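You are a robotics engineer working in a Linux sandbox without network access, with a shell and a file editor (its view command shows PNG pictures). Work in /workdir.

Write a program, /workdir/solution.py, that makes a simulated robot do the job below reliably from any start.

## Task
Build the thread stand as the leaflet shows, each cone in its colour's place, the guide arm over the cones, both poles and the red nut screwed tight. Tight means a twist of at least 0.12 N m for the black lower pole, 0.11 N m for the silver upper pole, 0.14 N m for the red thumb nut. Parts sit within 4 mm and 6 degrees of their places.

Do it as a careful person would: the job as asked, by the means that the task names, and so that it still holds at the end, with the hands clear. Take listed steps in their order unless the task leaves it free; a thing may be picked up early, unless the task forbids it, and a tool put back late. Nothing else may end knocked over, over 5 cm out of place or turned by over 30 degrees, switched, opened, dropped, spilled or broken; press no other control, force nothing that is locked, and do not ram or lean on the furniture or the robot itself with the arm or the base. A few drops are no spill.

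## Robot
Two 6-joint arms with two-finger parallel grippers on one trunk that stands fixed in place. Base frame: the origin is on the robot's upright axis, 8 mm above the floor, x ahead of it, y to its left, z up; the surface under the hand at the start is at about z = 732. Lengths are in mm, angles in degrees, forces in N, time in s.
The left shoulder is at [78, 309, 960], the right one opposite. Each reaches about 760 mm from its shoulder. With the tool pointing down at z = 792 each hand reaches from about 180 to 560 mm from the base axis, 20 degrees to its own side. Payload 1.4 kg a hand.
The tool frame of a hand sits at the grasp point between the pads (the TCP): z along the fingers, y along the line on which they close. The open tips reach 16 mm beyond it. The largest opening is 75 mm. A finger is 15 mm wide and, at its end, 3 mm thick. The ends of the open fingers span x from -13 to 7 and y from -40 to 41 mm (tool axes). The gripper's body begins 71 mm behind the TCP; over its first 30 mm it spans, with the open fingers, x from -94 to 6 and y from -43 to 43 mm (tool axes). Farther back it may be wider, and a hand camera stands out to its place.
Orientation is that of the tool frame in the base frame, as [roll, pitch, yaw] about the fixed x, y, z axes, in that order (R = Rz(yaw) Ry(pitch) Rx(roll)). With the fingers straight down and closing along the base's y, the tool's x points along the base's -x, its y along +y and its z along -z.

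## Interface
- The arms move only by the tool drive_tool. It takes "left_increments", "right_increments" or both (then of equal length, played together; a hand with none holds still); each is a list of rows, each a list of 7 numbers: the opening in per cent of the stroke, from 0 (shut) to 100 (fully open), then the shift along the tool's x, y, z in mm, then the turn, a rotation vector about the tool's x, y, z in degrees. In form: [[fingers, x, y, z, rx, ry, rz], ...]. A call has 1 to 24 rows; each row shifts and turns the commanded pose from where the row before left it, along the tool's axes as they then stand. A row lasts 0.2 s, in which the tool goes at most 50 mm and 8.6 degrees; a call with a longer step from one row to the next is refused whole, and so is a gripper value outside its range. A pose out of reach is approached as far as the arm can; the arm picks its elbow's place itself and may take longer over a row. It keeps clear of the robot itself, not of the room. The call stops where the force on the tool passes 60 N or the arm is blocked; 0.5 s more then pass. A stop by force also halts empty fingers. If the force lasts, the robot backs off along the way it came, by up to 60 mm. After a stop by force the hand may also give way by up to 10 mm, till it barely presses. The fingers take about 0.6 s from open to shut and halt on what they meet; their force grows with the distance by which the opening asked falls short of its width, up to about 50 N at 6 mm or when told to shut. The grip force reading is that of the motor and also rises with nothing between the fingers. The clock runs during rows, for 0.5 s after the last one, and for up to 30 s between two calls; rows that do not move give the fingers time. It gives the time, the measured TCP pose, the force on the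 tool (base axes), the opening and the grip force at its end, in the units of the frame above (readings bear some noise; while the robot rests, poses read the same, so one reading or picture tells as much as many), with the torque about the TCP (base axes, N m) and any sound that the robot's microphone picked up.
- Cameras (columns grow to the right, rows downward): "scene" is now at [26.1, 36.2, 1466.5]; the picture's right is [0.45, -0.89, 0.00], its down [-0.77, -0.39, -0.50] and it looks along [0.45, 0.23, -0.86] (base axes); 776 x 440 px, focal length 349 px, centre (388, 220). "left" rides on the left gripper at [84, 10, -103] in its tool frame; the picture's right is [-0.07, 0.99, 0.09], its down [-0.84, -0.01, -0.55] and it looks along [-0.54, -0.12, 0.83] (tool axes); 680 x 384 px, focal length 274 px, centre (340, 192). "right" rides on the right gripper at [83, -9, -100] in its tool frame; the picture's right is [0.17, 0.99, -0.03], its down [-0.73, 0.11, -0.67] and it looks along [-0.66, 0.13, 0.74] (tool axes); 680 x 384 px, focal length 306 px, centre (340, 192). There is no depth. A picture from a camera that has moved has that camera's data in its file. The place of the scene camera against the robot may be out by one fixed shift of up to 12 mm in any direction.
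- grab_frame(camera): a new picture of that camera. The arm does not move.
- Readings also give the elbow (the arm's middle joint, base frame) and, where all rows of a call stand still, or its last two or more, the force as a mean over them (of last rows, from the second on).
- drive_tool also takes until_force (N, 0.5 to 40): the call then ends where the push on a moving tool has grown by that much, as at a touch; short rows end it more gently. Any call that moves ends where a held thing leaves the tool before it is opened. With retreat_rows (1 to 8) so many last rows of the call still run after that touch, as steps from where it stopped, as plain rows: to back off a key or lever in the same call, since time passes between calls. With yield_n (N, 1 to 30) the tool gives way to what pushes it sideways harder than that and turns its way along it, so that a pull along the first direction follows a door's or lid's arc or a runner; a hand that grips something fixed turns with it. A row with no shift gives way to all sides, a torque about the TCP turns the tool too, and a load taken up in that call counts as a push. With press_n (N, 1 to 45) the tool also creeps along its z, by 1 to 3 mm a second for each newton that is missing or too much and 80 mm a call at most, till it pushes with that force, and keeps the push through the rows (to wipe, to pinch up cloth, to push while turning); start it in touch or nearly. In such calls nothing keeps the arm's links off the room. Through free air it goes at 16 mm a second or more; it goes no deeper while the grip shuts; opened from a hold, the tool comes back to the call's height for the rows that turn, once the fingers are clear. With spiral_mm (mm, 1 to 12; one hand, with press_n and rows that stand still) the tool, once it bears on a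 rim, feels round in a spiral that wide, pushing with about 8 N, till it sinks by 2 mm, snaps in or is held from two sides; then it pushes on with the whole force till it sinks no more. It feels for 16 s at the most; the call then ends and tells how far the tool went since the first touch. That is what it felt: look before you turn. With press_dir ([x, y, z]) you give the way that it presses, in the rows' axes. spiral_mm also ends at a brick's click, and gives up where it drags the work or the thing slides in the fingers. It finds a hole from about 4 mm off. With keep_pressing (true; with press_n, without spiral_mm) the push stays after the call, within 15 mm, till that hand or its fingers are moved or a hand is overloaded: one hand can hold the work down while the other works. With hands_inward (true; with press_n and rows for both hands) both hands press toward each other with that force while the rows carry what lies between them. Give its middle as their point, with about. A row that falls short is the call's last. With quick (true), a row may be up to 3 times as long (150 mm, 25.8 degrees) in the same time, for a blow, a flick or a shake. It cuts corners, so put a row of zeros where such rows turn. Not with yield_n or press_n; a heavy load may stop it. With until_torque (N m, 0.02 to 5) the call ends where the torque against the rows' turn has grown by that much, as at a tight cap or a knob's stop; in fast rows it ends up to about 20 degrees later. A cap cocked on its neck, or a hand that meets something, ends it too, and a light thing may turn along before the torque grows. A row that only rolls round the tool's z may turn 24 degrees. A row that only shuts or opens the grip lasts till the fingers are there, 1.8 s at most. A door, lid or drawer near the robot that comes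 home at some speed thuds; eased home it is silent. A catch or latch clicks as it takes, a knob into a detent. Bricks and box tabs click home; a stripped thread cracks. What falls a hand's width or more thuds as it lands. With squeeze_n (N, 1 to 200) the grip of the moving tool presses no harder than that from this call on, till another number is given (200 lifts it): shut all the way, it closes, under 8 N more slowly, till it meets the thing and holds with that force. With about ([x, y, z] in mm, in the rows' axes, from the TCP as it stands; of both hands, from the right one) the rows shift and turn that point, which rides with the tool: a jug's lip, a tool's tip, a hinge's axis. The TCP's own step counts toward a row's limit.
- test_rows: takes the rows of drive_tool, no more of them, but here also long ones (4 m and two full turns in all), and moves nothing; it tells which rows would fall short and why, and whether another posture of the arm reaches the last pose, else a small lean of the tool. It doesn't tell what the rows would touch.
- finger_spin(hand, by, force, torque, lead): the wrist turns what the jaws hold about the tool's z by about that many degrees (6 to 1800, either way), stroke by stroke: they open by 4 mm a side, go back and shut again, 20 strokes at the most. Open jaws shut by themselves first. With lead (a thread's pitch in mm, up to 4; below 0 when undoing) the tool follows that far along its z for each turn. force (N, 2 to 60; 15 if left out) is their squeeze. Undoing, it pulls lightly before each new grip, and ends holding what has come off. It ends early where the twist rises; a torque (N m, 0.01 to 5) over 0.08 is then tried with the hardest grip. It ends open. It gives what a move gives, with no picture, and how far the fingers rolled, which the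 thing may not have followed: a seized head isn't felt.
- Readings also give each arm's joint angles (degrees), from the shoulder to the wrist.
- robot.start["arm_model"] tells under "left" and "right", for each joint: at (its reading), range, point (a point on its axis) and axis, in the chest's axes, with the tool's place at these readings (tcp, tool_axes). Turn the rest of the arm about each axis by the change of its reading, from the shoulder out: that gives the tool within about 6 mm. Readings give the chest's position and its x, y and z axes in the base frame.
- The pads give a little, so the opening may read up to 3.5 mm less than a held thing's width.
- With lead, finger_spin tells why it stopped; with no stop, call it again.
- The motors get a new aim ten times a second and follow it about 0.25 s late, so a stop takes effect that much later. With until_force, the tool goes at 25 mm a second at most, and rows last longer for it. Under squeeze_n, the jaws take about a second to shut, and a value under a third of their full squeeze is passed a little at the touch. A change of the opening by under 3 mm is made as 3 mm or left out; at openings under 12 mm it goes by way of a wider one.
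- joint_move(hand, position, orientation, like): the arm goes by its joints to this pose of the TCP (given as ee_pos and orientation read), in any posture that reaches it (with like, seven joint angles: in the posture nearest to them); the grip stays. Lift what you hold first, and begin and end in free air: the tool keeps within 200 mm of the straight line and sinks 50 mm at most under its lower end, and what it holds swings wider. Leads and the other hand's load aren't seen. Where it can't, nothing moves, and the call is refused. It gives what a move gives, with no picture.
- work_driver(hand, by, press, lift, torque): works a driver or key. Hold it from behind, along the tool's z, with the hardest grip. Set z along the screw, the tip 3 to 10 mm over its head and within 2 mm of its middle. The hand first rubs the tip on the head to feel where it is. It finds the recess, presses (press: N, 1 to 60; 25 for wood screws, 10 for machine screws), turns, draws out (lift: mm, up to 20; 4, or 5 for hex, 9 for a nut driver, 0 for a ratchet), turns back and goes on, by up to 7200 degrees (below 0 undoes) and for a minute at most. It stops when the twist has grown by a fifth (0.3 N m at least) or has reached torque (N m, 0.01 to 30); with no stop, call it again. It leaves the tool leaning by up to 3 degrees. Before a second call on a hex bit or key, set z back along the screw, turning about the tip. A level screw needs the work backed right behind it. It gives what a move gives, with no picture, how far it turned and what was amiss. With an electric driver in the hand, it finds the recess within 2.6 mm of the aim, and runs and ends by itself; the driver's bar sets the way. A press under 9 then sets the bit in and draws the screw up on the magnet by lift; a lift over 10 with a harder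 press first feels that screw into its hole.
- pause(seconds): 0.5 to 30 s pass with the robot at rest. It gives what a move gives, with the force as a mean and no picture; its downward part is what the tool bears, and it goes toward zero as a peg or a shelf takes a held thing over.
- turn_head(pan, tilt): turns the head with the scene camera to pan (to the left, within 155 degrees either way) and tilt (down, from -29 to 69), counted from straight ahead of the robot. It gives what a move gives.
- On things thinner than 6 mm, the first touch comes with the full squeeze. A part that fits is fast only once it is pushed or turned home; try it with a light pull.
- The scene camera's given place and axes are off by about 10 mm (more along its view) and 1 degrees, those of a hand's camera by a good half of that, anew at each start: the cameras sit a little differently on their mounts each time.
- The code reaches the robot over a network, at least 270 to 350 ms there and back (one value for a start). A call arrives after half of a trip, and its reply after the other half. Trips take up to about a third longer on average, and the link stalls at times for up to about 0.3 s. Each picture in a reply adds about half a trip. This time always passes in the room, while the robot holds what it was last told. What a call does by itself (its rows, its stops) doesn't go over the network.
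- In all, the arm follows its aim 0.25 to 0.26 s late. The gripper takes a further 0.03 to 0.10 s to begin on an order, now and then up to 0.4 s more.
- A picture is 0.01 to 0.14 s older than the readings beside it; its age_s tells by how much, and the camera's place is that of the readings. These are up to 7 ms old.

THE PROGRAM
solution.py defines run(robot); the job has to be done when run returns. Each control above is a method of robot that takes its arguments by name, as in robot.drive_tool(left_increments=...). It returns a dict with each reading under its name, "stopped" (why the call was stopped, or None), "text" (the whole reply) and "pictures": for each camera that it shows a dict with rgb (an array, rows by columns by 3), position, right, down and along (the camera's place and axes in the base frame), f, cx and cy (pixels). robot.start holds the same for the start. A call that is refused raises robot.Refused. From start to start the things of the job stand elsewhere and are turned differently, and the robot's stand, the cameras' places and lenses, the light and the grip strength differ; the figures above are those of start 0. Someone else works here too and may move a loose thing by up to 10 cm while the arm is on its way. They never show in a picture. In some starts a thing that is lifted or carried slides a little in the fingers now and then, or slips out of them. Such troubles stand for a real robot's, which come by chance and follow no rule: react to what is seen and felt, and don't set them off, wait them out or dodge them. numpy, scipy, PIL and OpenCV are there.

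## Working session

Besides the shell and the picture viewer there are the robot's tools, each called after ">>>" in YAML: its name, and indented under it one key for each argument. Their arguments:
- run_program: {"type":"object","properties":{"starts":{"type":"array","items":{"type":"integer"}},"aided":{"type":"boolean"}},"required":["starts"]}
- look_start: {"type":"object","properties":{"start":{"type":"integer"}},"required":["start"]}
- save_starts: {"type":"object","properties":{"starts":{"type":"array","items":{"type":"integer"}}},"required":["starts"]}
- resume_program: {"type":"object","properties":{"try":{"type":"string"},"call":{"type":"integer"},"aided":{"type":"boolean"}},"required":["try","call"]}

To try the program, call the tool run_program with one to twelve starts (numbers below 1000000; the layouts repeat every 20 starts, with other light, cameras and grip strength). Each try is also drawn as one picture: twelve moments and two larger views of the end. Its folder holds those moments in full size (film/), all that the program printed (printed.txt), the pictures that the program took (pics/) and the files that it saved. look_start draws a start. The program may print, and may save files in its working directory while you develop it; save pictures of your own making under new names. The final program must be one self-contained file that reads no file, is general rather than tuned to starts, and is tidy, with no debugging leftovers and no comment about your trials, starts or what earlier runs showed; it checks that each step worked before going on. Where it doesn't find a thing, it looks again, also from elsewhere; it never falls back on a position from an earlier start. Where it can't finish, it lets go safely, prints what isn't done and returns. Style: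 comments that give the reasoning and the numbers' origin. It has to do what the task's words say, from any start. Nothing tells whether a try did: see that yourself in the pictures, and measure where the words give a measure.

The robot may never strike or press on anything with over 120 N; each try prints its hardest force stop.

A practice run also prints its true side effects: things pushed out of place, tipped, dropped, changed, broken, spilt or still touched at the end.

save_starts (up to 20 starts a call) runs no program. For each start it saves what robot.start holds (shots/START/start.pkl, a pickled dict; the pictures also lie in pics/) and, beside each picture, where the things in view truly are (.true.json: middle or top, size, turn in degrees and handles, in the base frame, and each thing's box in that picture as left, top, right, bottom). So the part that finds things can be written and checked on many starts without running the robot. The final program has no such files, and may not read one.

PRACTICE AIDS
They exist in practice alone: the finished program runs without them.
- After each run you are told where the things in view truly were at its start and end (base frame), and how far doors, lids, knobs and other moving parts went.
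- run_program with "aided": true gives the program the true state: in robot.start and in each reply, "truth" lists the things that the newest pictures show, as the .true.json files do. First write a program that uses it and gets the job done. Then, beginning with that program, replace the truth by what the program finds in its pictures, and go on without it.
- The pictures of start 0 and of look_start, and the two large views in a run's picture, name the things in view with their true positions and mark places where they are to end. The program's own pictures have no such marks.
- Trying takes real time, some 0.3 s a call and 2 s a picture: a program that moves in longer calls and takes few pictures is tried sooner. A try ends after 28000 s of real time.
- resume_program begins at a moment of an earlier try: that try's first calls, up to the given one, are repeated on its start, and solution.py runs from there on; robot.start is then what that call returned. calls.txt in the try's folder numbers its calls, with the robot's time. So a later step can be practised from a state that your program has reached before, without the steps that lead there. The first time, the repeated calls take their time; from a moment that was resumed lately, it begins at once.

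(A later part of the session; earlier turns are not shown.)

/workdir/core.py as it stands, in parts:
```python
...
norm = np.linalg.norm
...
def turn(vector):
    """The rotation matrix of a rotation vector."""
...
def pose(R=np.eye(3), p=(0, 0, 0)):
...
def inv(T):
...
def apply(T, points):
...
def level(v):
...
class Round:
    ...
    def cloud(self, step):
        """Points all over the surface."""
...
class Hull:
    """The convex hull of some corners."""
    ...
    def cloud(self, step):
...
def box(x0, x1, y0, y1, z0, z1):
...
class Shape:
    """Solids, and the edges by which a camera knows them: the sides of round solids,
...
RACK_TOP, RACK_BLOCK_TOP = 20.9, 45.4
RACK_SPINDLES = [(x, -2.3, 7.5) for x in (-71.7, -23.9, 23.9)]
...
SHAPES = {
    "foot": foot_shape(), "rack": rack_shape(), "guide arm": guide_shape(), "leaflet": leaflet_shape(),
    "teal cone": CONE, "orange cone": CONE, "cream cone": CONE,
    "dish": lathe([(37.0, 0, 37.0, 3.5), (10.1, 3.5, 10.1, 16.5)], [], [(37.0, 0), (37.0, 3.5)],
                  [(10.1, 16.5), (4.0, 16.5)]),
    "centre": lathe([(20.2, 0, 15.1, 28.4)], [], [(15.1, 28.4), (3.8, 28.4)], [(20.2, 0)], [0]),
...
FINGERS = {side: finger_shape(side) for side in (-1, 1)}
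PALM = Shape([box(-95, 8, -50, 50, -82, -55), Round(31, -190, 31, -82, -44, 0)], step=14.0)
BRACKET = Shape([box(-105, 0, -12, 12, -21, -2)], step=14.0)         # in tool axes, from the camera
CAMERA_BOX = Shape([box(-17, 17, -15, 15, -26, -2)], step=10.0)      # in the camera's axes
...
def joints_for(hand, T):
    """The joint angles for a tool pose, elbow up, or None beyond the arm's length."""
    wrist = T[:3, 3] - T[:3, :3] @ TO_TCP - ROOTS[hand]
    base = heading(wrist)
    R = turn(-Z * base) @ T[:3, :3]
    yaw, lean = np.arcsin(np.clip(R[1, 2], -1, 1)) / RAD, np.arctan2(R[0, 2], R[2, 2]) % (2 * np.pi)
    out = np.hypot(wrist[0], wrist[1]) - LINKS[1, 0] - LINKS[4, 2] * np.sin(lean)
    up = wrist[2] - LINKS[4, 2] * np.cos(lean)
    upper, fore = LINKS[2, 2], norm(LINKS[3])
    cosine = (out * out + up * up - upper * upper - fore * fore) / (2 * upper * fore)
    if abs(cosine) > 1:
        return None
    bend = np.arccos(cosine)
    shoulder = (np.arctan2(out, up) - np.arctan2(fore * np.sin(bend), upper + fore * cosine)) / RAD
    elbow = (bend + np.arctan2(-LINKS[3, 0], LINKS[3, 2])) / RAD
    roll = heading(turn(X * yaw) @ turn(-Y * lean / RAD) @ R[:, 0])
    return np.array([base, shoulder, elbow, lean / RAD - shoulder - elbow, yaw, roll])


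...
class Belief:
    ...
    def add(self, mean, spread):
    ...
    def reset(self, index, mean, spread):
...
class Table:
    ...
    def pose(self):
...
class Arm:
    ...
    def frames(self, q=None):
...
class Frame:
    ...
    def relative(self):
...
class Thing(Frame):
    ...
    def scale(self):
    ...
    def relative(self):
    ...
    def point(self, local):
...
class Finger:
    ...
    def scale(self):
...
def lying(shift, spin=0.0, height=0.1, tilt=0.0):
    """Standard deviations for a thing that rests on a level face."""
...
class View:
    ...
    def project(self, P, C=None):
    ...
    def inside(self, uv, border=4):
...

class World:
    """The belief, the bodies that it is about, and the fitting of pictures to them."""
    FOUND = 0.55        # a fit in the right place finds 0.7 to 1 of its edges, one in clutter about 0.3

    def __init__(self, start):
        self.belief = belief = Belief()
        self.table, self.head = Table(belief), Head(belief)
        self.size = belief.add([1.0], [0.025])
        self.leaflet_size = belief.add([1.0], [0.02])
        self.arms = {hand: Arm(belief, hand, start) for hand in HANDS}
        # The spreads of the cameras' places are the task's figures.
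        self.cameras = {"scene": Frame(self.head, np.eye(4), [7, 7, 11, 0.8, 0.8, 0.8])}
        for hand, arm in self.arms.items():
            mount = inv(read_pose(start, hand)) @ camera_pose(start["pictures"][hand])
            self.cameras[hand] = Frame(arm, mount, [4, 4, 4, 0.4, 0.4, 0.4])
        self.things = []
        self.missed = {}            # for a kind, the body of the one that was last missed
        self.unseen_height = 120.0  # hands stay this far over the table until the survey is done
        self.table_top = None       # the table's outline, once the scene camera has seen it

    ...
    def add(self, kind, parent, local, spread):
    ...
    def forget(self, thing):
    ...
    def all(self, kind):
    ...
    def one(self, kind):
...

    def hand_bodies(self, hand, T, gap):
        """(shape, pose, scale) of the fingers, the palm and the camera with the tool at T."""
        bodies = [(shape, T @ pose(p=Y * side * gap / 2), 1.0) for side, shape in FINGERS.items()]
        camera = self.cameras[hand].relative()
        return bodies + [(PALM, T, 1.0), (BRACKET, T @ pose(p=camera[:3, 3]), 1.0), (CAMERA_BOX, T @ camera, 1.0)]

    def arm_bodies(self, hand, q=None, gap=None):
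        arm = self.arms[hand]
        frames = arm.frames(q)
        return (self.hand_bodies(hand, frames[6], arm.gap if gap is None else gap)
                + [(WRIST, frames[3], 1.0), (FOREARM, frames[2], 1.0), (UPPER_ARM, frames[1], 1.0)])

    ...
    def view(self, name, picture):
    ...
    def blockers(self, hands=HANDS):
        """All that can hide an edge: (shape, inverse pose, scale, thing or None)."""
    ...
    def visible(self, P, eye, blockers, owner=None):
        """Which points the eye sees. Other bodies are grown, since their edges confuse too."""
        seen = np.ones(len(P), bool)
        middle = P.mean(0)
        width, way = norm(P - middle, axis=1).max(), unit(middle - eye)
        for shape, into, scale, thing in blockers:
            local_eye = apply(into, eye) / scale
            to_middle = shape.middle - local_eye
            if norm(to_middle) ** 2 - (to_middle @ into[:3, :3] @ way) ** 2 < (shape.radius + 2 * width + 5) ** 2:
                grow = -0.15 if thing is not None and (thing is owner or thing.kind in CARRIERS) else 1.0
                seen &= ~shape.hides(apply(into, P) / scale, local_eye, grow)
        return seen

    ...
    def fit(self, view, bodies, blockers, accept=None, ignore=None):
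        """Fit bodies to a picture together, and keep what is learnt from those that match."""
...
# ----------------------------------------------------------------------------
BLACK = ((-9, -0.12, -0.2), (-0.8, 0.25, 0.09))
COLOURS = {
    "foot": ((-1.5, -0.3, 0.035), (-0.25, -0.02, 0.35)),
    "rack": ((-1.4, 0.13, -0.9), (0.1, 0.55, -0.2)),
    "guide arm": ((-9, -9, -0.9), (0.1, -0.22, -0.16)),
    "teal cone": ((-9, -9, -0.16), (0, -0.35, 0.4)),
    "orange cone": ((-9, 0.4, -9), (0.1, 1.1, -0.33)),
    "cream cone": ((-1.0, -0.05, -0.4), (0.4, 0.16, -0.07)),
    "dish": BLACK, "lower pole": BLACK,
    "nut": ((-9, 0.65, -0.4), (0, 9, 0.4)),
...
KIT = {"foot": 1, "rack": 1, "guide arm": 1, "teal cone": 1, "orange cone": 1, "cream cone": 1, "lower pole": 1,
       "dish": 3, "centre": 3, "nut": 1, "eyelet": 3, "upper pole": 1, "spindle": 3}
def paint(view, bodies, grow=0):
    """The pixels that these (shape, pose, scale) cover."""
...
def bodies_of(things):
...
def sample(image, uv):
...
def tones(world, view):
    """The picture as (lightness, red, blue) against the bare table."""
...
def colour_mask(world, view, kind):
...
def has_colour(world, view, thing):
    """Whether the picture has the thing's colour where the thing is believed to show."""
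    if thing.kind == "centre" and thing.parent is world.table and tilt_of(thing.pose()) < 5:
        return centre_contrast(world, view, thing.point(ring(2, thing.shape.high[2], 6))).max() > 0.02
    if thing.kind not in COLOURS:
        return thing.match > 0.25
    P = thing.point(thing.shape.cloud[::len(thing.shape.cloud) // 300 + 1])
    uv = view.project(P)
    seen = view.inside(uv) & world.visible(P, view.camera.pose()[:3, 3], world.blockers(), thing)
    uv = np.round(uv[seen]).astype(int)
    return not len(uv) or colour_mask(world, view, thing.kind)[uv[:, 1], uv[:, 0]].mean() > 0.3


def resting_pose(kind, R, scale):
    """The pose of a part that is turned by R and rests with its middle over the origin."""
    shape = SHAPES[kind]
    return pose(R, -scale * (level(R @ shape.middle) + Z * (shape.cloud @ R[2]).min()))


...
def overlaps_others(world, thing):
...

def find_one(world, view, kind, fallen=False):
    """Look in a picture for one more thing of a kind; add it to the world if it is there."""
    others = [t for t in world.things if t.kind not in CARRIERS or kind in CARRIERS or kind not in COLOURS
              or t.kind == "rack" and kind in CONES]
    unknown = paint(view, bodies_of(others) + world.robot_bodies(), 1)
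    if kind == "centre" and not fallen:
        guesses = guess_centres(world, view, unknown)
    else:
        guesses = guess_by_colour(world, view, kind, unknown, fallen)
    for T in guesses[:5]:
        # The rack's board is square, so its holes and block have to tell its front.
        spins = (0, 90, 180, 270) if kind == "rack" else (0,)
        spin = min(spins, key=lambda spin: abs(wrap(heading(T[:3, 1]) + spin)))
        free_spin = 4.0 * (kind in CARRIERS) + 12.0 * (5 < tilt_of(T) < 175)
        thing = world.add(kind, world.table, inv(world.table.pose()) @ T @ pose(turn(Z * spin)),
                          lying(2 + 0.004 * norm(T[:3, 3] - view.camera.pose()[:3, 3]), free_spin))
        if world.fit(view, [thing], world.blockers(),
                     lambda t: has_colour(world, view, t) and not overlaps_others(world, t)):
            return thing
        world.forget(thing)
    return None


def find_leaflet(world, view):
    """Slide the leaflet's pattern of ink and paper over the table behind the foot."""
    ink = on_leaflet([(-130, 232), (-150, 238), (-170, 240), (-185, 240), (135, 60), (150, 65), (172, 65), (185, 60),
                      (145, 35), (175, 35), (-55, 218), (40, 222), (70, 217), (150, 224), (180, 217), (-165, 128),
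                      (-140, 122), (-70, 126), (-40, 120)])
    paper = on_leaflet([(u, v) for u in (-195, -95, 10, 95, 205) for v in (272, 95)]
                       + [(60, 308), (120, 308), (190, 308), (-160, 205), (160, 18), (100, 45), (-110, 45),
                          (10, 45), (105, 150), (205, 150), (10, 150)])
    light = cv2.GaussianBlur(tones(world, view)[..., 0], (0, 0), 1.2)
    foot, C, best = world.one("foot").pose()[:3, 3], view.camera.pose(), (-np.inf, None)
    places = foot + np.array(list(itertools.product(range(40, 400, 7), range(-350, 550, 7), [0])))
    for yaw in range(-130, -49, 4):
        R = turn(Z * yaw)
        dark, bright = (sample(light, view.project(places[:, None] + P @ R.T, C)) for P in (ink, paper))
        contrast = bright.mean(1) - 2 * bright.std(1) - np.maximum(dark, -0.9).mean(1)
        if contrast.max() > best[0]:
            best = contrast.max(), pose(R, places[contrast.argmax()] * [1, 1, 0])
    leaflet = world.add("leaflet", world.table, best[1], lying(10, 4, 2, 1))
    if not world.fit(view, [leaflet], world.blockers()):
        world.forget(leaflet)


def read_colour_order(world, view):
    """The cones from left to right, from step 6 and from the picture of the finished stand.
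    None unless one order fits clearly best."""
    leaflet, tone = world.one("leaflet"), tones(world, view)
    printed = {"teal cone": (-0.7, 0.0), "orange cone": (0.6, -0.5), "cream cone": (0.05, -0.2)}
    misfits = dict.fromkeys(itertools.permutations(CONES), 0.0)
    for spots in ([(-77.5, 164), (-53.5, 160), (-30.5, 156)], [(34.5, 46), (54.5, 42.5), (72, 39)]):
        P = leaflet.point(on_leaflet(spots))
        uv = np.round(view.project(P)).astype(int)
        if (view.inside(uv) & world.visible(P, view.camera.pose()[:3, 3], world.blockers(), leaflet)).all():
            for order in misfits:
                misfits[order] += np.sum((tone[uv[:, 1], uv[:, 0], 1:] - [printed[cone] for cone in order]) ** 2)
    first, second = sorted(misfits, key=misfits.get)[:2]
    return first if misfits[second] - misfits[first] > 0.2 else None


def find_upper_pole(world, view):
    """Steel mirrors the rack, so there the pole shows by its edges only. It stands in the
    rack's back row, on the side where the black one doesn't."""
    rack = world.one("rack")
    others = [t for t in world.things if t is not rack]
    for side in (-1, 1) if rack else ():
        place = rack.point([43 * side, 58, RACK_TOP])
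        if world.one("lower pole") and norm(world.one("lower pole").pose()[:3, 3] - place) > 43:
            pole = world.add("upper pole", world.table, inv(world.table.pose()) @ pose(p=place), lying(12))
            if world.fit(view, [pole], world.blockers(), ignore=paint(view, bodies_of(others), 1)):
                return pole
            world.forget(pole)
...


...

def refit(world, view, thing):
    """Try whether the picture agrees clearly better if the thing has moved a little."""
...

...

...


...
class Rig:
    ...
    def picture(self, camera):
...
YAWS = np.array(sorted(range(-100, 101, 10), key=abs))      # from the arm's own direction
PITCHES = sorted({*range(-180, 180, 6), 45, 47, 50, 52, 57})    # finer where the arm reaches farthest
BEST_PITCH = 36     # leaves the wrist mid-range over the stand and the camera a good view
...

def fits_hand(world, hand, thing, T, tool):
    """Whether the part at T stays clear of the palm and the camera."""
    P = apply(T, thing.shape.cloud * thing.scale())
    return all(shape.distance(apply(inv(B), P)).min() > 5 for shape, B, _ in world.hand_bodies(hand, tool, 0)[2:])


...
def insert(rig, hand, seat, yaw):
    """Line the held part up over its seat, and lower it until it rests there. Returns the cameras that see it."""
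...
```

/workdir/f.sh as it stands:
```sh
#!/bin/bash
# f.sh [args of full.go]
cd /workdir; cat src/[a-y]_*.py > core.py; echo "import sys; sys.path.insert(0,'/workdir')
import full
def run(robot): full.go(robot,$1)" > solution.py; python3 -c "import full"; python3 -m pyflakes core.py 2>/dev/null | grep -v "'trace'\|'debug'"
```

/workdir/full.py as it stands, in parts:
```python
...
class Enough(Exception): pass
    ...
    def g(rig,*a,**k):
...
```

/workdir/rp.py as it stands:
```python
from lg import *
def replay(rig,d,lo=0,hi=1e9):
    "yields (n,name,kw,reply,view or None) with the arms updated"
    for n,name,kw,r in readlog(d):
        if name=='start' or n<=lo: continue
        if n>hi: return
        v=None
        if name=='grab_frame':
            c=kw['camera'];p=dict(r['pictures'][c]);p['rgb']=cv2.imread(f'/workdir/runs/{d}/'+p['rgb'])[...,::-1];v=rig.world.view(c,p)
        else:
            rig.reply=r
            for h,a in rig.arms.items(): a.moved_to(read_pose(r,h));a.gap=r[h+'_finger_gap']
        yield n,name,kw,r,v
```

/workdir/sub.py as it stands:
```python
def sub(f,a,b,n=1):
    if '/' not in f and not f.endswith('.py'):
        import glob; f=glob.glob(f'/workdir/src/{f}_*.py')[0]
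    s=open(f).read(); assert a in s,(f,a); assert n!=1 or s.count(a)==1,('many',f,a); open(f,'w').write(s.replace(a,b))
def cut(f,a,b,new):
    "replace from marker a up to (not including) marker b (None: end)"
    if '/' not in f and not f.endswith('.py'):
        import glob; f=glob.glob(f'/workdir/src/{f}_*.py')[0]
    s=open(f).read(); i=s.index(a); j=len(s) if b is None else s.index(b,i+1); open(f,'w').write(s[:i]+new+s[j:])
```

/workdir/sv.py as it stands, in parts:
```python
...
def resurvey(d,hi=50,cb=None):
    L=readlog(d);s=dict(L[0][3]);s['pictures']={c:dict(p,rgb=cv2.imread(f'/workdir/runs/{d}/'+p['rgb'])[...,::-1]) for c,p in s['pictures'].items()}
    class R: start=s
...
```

```bash
cd /workdir; cat > /tmp/e2.py <<'E'
import sys; sys.path.insert(0,'/workdir')
from sub import *
# housing
cut('b','BRACKET =','WRIST =','''HOUSING = Shape([Hull([(x, y, z) for x, z in ((88.5, -105), (102.5, -121.5), (82, -138.5), (68, -122))
                       for y in (-25, 25)]), box(-15, 75, -13, 13, -130, -117)], step=10.0)     # the camera on its rod
''')
cut('d','''        camera = self.cameras[hand].relative()
        return bodies''','''    def arm_bodies''','''        return bodies + [(PALM, T, 1.0), (HOUSING, T, 1.0)]

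''')
cut('d','''    def hand_bodies(''','''    def arm_bodies''','')
sub('d','''        return (self.hand_bodies(hand, frames[6], arm.gap''','''        return (hand_bodies(frames[6], arm.gap''')
sub('d','''class World:''','''def hand_bodies(T, gap):
    """(shape, pose, scale) of the fingers, the palm and the camera with the tool at T."""
    fingers = [(shape, T @ pose(p=Y * side * gap / 2), 1.0) for side, shape in FINGERS.items()]
    return fingers + [(PALM, T, 1.0), (HOUSING, T, 1.0)]


class World:''')
sub('d','''            to_middle = shape.middle - local_eye
''','''            to_middle = shape.middle - local_eye
            if shape is HOUSING and norm(to_middle) < 75:
                continue        # the eye's own
''')
sub('h','def fits_hand(world, hand, thing, T, tool):','def fits_hand(thing, T, tool):')
sub('h','world.hand_bodies(hand, tool, 0)','hand_bodies(tool, 0)')
sub('h','fits_hand(world, hand, thing, T, tool)','fits_hand(thing, T, tool)',2)
sub('h','45, 47, 50, 52, 57})','45, 51, 56})')
# leaflet
sub('d','self.leaflet_size = belief.add([1.0], [0.02])','self.leaflet_size = belief.add([1.0], [0.0])')
cut('e','''    for yaw in range(-130, -49, 4):''','''def read_colour_order''','''    for yaw, size in itertools.product(range(-122, -57, 4), np.arange(0.76, 1.07, 0.05)):
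        R = turn(Z * yaw)
        dark, bright = (sample(light, view.project(places[:, None] + P @ R.T * size, C)) for P in (ink, paper))
        contrast = bright.mean(1) - 2 * bright.std(1) - np.maximum(dark, -0.9).mean(1)
        guesses.append((contrast.max(), size, pose(R, level(places[contrast.argmax()]))))
    for _, size, T in sorted(guesses, key=lambda guess: -guess[0])[:3]:
        world.belief.reset(world.leaflet_size, size, [0.025])
        leaflet = world.add("leaflet", world.table, T, lying(8, 3, 2, 0.5))
        if world.fit(view, [leaflet], world.blockers(), lambda t: t.match > 0.75):
            break
        world.forget(leaflet)


''')
sub('e','foot, C, best = world.one("foot").pose()[:3, 3], view.camera.pose(), (-np.inf, None)','foot, C, guesses = world.one("foot").pose()[:3, 3], view.camera.pose(), []')
# poles
sub('e','''    "dish": BLACK, "lower pole": BLACK,''','''    "dish": ((-9, -0.12, -0.2), (-0.8, 0.25, 0.09)),
    "lower pole": ((-9, -0.15, -0.5), (-1.1, 0.55, 0.15)),''')
sub('e','''BLACK = ((-9, -0.12, -0.2), (-0.8, 0.25, 0.09))
''','')
cut('e','''    if thing.kind not in COLOURS:
        return thing.match > 0.25''','def resting_pose','''    P = thing.point(thing.shape.cloud[::len(thing.shape.cloud) // 300 + 1])
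    uv = view.project(P)
    seen = view.inside(uv) & world.visible(P, view.camera.pose()[:3, 3], world.blockers(), thing)
    pixels = tuple(np.round(uv[seen, ::-1]).astype(int).T)
    if not seen.any():
        return True
    if thing.kind in COLOURS:
        return colour_mask(world, view, thing.kind)[pixels].mean() > (0.5 if thing.kind == "lower pole" else 0.3)
    return thing.match > 0.25 and colour_mask(world, view, "lower pole")[pixels].mean() < 0.5


''')
cut('e','def find_upper_pole','def refit(','''def find_on_rack(world, view, kind):
    """The poles mirror the rack, so there they show by their edges rather than their colour.
    They stand behind its block, one on either side."""
    rack = world.one("rack")
    others = paint(view, bodies_of([t for t in world.things if t is not rack]), 1)
    for side in (-1, 1) if rack else ():
        pole = try_pose(world, view, kind, pose(p=rack.point([43 * side, 63, RACK_TOP])), lying(11), others)
        if pole:
            return pole
    return None


def find_missing(world, view):
    """Add whatever of the kit isn't known yet and shows in this picture."""
    for kind, count in KIT.items():
        while kind != "spindle" and len(world.all(kind)) < count:
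            thing = (find_on_rack if "pole" in kind else find_one)(world, view, kind)
            if thing is None:
                break
            if kind == "rack":
                for place in RACK_SPINDLES:
                    world.add("spindle", thing, pose(p=place), lying(0.2, tilt=0.4))
        if kind == "foot" and world.one("foot") and not world.one("leaflet") and view.camera.parent is world.head:
            find_leaflet(world, view)


''')
sub('e','''def find_one(''','''def try_pose(world, view, kind, T, spread, ignore=None):
    """Add a thing to the world if the picture shows it about at T."""
    def plausible(t):
        return has_colour(world, view, t) and not overlaps_others(world, t) and not any(
            k == kind and norm(t.point(t.shape.middle) - place) < 15 for k, place in world.phantoms)

    thing = world.add(kind, world.table, inv(world.table.pose()) @ T, spread)
    if world.fit(view, [thing], world.blockers(), plausible, ignore):
        return thing
    world.forget(thing)
    return None


def find_one(''')
cut('e','''        thing = world.add(kind, world.table, inv(world.table.pose()) @ T @ pose(turn(Z * spin)),''','''    return None


def find_leaflet''','''        spread = lying(2 + 0.004 * norm(T[:3, 3] - view.camera.pose()[:3, 3]), free_spin)
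        thing = try_pose(world, view, kind, T @ pose(turn(Z * spin)), spread)
        if thing:
            return thing
''')
sub('d','''        self.unseen_height = 120.0 ''','''        self.phantoms = []          # (kind, place) of finds that a closer look didn't bear out
        self.unseen_height = 120.0 ''')
E
python3 /tmp/e2.py; ./f.sh; cat > p.py <<'E'
from sv import *
for d in sys.argv[1:]:
    O=[];TT={}
    def cb(n,c,w,v,r):
        for t in r.get('truth',[]): TT.setdefault(t['name'],t)
        l=w.one('leaflet')
        if l and (c=='scene' or not w.unseen_height):
            ok=c=='scene' or w.fit(v,[l],w.blockers());o=read_colour_order(w,v);O.append((''.join(x[0] for x in o) if o else '-')+('' if ok else '!'))
    t0=time.process_time();w=resurvey(d,52,cb=cb).world;l=w.one('leaflet');g=w.one('guide arm');off=g.point(g.shape.middle)-TT['green guide arm']['centre'] if g else 0
    print(d[-3:],round(time.process_time()-t0),l and '%.2f %.2f'%(l.scale(),l.match or 0),*O,'lack',[k for k,n in KIT.items() if len(w.all(k))<n],'unsteady',[t.kind for t in w.things if not t.steady and t.kind in KIT],[(NAME[k][:3],round(norm(w.one(NAME[k]).point(SHAPES[NAME[k]].middle)-off-TT[k]['centre']))) for k in ('black lower pole','silver upper pole','red thumb nut') if k in TT and w.one(NAME[k])],flush=True)
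E
cp p.py svall.py; (python3 p.py $(ls runs | grep ^016) > /tmp/a.txt &  python3 p.py $(ls runs | grep ^017); wait; cat /tmp/a.txt)
```

```text
109 6 1.02 0.00 tco tco tco tco tco tco tco lack [] unsteady ['nut', 'eyelet'] [('low', 1), ('upp', 1)]
110 5 0.98 0.00 otc otc otc otc otc otc lack [] unsteady ['centre', 'eyelet'] [('low', 1), ('upp', 1)]
111 5 0.89 0.00 tco tco tco tco tco tco lack [] unsteady [] [('low', 2)]
112 6 0.94 0.00 tco tco tco tco tco tco lack ['lower pole'] unsteady ['eyelet'] []
113 5 0.90 0.00 tco tco tco tco tco tco lack ['nut'] unsteady [] [('low', 2)]
114 5 1.00 0.00 tco tco tco tco tco tco tco lack ['lower pole'] unsteady [] [('upp', 2), ('nut', 2)]
115 5 1.00 0.00 toc toc toc toc toc toc toc lack [] unsteady ['eyelet'] [('low', 3), ('upp', 4), ('nut', 4)]
116 6 0.88 0.93 tco tco tco tco tco tco lack [] unsteady ['nut'] []
117 5 0.95 0.95 cot cot cot cot - cot lack [] unsteady ['eyelet'] []
118 5 0.92 0.00 toc toc toc toc toc toc lack [] unsteady [] [('low', 2)]
101 5 0.88 0.00 tco tco tco tco lack [] unsteady [] [('low', 3)]
102 5 0.91 1.00 tco tco tco tco tco tco - lack [] unsteady [] []
103 5 0.99 0.00 tco tco tco tco tco tco lack [] unsteady ['dish'] [('low', 5), ('upp', 5), ('nut', 4)]
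104 4 0.98 0.00 toc toc toc toc lack [] unsteady ['spindle', 'orange cone', 'dish', 'centre'] []
105 5 0.99 0.00 cot cot cot cot cot cot lack [] unsteady [] [('low', 1), ('upp', 2)]
106 5 0.99 0.00 toc toc toc toc toc toc lack [] unsteady [] [('low', 7), ('upp', 6), ('nut', 6)]
107 5 0.99 0.00 tco tco tco tco tco tco lack [] unsteady ['eyelet'] [('low', 4)]
108 5 0.95 0.00 tco tco tco tco lack [] unsteady [] [('low', 4)]
```

```bash
cd /workdir; ./f.sh; cat > p.py <<'E'
from sv import *
import core
def stats(w,v,t):
    P=t.point(t.shape.cloud);uv=v.project(P);seen=v.inside(uv)&w.visible(P,v.camera.pose()[:3,3],w.blockers(),t)
    if seen.sum()<10: return None
    return tones(w,v)[tuple(np.round(uv[seen,::-1]).astype(int).T)]
hc=core.has_colour
def h2(w,v,t):
    r=hc(w,v,t)
    if t.kind in ('lower pole','upper pole','nut') and t.match>0.7:
        s=stats(w,v,t);k=w.one('rack')
        if s is not None and k: print('  ',t.kind[:3],'S' if v.camera.parent is w.head else 'H',apply(inv(k.pose()),t.pose()[:3,3]).round(),'%.2f'%t.match,r,np.percentile(s[:,0],[25,50]),np.median(s[:,1:],0))
    return r
core.has_colour=h2
for d in ('017_start112','017_start114','017_start113'): print(d);resurvey(d,40)
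E
python3 p.py | awk '/^0/{n=0} n++<16'
```

```text
017_start112
   low S [28. 87. 21.] 0.93 False [-1.47 -0.97] [ 0.05 -0.03]
   nut S [ 83. -34.  21.] 0.97 True [-1.02 -0.68] [ 0.98 -0.3 ]
   upp S [-66.  59.  21.] 0.82 True [-0.42 -0.24] [ 0.12 -0.12]
   low S [28. 87. 21.] 0.88 False [-1.49 -1.05] [ 0.05 -0.04]
   low S [29. 88. 21.] 0.93 False [-1.5  -0.87] [ 0.05 -0.04]
   low H [66. 71. 21.] 0.79 False [-0.29 -0.22] [ 0.1  -0.09]
   upp H [-66.  53.  21.] 0.76 True [-0.5  -0.31] [ 0.09 -0.04]
   low H [28. 86. 21.] 0.86 False [-1.39 -1.14] [ 0.04 -0.01]
017_start114
   low S [17. 73. 21.] 0.95 False [-1.42 -1.01] [ 0.05 -0.03]
   nut S [ 54. -48.  21.] 1.00 True [-1.02 -0.73] [ 1.11 -0.31]
   upp S [-61.  79.  21.] 0.77 True [-0.35 -0.11] [ 0.04 -0.05]
   low S [17. 73. 21.] 0.90 False [-1.42 -1.13] [ 0.07 -0.04]
   low S [18. 74. 21.] 0.97 False [-1.42 -1.02] [ 0.04 -0.03]
   upp H [-64.  72.  21.] 0.82 True [-0.4  -0.17] [ 0.09 -0.08]
   low H [-16.  64.  21.] 0.81 True [-1.39 -1.25] [ 0.07 -0.03]
   low H [18. 73. 21.] 0.89 False [-1.32 -1.08] [ 0.05 -0.01]
017_start113
   low S [-59.  81.  22.] 0.92 False [-1.45 -0.98] [ 0.08 -0.08]
   nut S [ 75. -55.  22.] 1.00 False [-1.06 -0.77] [ 1.02 -0.46]
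   upp S [-59.  82.  22.] 0.97 False [-1.47 -1.35] [ 0.09 -0.1 ]
   upp S [31. 54. 22.] 0.91 True [-0.59 -0.43] [ 0.25 -0.31]
   low S [-59.  82.  22.] 0.94 False [-1.48 -1.31] [ 0.08 -0.08]
   low S [-59.  82.  22.] 0.94 False [-1.47 -0.9 ] [ 0.09 -0.08]
   low H [-57.  81.  22.] 0.90 True [-1.48 -1.36] [ 0.05 -0.03]
   nut H [ 75. -55.  22.] 0.97 True [-1.38 -0.62] [ 1.06 -0.18]
```

```bash
cd /workdir && wc -l src/*.py && cat f.sh build.sh full.py && ls
```

```text
   164 src/a_geom.py
   166 src/b_shapes.py
   311 src/c_kin.py
   316 src/d_world.py
   361 src/e_find.py
   224 src/f_motion.py
   139 src/g_look.py
   199 src/h_plan.py
   331 src/i_skills.py
   150 src/j_main.py
  2361 total
#!/bin/bash
# f.sh [args of full.go]
cd /workdir; cat src/[a-y]_*.py > core.py; echo "import sys; sys.path.insert(0,'/workdir')
import full
def run(robot): full.go(robot,$1)" > solution.py; python3 -c "import full"; python3 -m pyflakes core.py 2>/dev/null | grep -v "'trace'\|'debug'"
#!/bin/bash
# build.sh [extra files appended for practice]
cd /workdir; cat src/[a-y]_*.py > core.py; cat core.py "$@" > solution.py; python3 -c "import ast;ast.parse(open('solution.py').read())"
"""practice wrapper round core.build: log, overlays, checkpoints"""
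import sys; sys.path.insert(0,'/workdir')
from dv import *
from rec import Rec
import core,traceback,builtins
S={}
def debug(*a):
    print(S['rig'].robot.n,*a,file=S['f'],flush=True)
def trace(rig,h,tag,thing,seat):
    r=rig.reply;extra=[l for l in r['text'].split('\n') if not l.startswith(('left','right','chest','head','t:')) and l.strip()]
    debug('  ',tag,turn(-Z*yaw_of(rig.arms[h].pose()))@(thing.point(thing.axis)-seat.entry()),'m %.2f'%(thing.match or 0),'F',r[h+'_force'],r[h+'_finger_gap'])
core.trace=trace;core.debug=debug;core.print=lambda *a:debug('!!',*a)
_ku=core.keep_up
def ku(w,v):
    before=list(w.things);f=_ku(w,v)
    if S:
        cv2.imwrite(f"d/o{S['rig'].robot.n:04d}.jpg",overlay(w,v),[1,88])
        gone=[(t.kind,t.pose()[:2,3].round().tolist()) for t in before if t not in w.things]
        if gone or not f: debug('forgot',gone,'found',len(f))
    return f
core.keep_up=ku
_rf=core.refit
def rf(w,v,t):
    A=t.pose();m=t.support;ok=_rf(w,v,t)
    if ok and S and (t.parent is not w.table or apart(A,t.pose())[0]>4): debug('refit',t.kind,'%.1f mm %.1f deg'%apart(A,t.pose()),'%.2f>%.2f'%(m,t.support))
    return ok
core.refit=rf
_call=Rig.call
def call(self,c,**k):
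    s=_call(self,c,**k);extra=[l for l in self.reply['text'].split('\n') if not l.startswith(('left','right','chest','head','t:')) and l.strip()]
    if extra: debug('  >',' | '.join(extra)[:160])
    return s
Rig.call=call
def ck(name):
    rig=S['rig'];robot=rig.robot;rig.robot=None;pickle.dump((robot.n,rig,S['res']),open(f'd/ck_{robot.n}.pkl','wb'));rig.robot=robot
    debug('== done',name,'t=%.0f'%rig.reply['t'],'real %.0f cpu %.0f'%(time.time()-S['t0'],time.process_time()))
class Enough(Exception): pass
def memo(f):
    def g(rig,*a,**k):
        i=S['i'];S['i']+=1
        if i<len(S['res']): return S['res'][i]
        if i>=S['upto']: raise Enough
        r=f(rig,*a,**k);S['res'].append(r)
        if i==0: debug(r,[(k,len(rig.world.all(k))) for k in KIT if len(rig.world.all(k))!=KIT[k]],'foot',rig.world.one('foot').pose()[:3,3],'size',rig.world.belief.x[rig.world.size])
        ck('%d %s'%(i,' '.join(getattr(x,'__name__',None) or x.kind for x in a[:2])));return r
    return g
core.persist=memo(core.persist);core.survey=memo(core.survey)
def start(robot,path=None,upto=99):
    if path:
        n,rig,res=pickle.load(open(path,'rb'));rig.robot=Rec(robot,n)
        for t in rig.world.things: t.shape=SHAPES[t.kind]
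    else: rig=Rig(Rec(robot));res=[]
    S.update(rig=rig,res=res,i=0,f=open('d/out.txt','w'),t0=time.time(),upto=upto);return rig
def go(robot,path=None,upto=99):
    rig=start(robot,path,upto)
    try:
        for _ in build(rig): pass
        debug('BUILT');print('built')
    except Enough: pass
    except Exception as e: debug('FAILED',traceback.format_exc()[-900:]);print('failed',S['i'],repr(e)[:150])
    try: clear_hands(rig);overlook(rig)
    except Exception as e: debug('END',repr(e))
    ck('end')
__pycache__
ba.pkl
ba.py
ba2.py
build.sh
ckl.py
core.py
dv.py
eng.py
err.py
err2.py
ex.py
f.sh
ff.py
full.py
inhand.py
jumps.py
kfit.py
ld.py
lf.py
lg.py
lib0.py
mock.py
mont.py
old16
old17
p.py
pics
poses.pkl
rec.py
rp.py
runs
shots
sm.py
snap
snapt.py
solution.py
src
src_bak1
src_bak2
src_bak3
st.py
start0
sub.py
sv.py
svall.py
t1.py
t2.py
t3.py
t4.py
t5.py
tr.py
tt.py
v
x.sh
yaws.py
```

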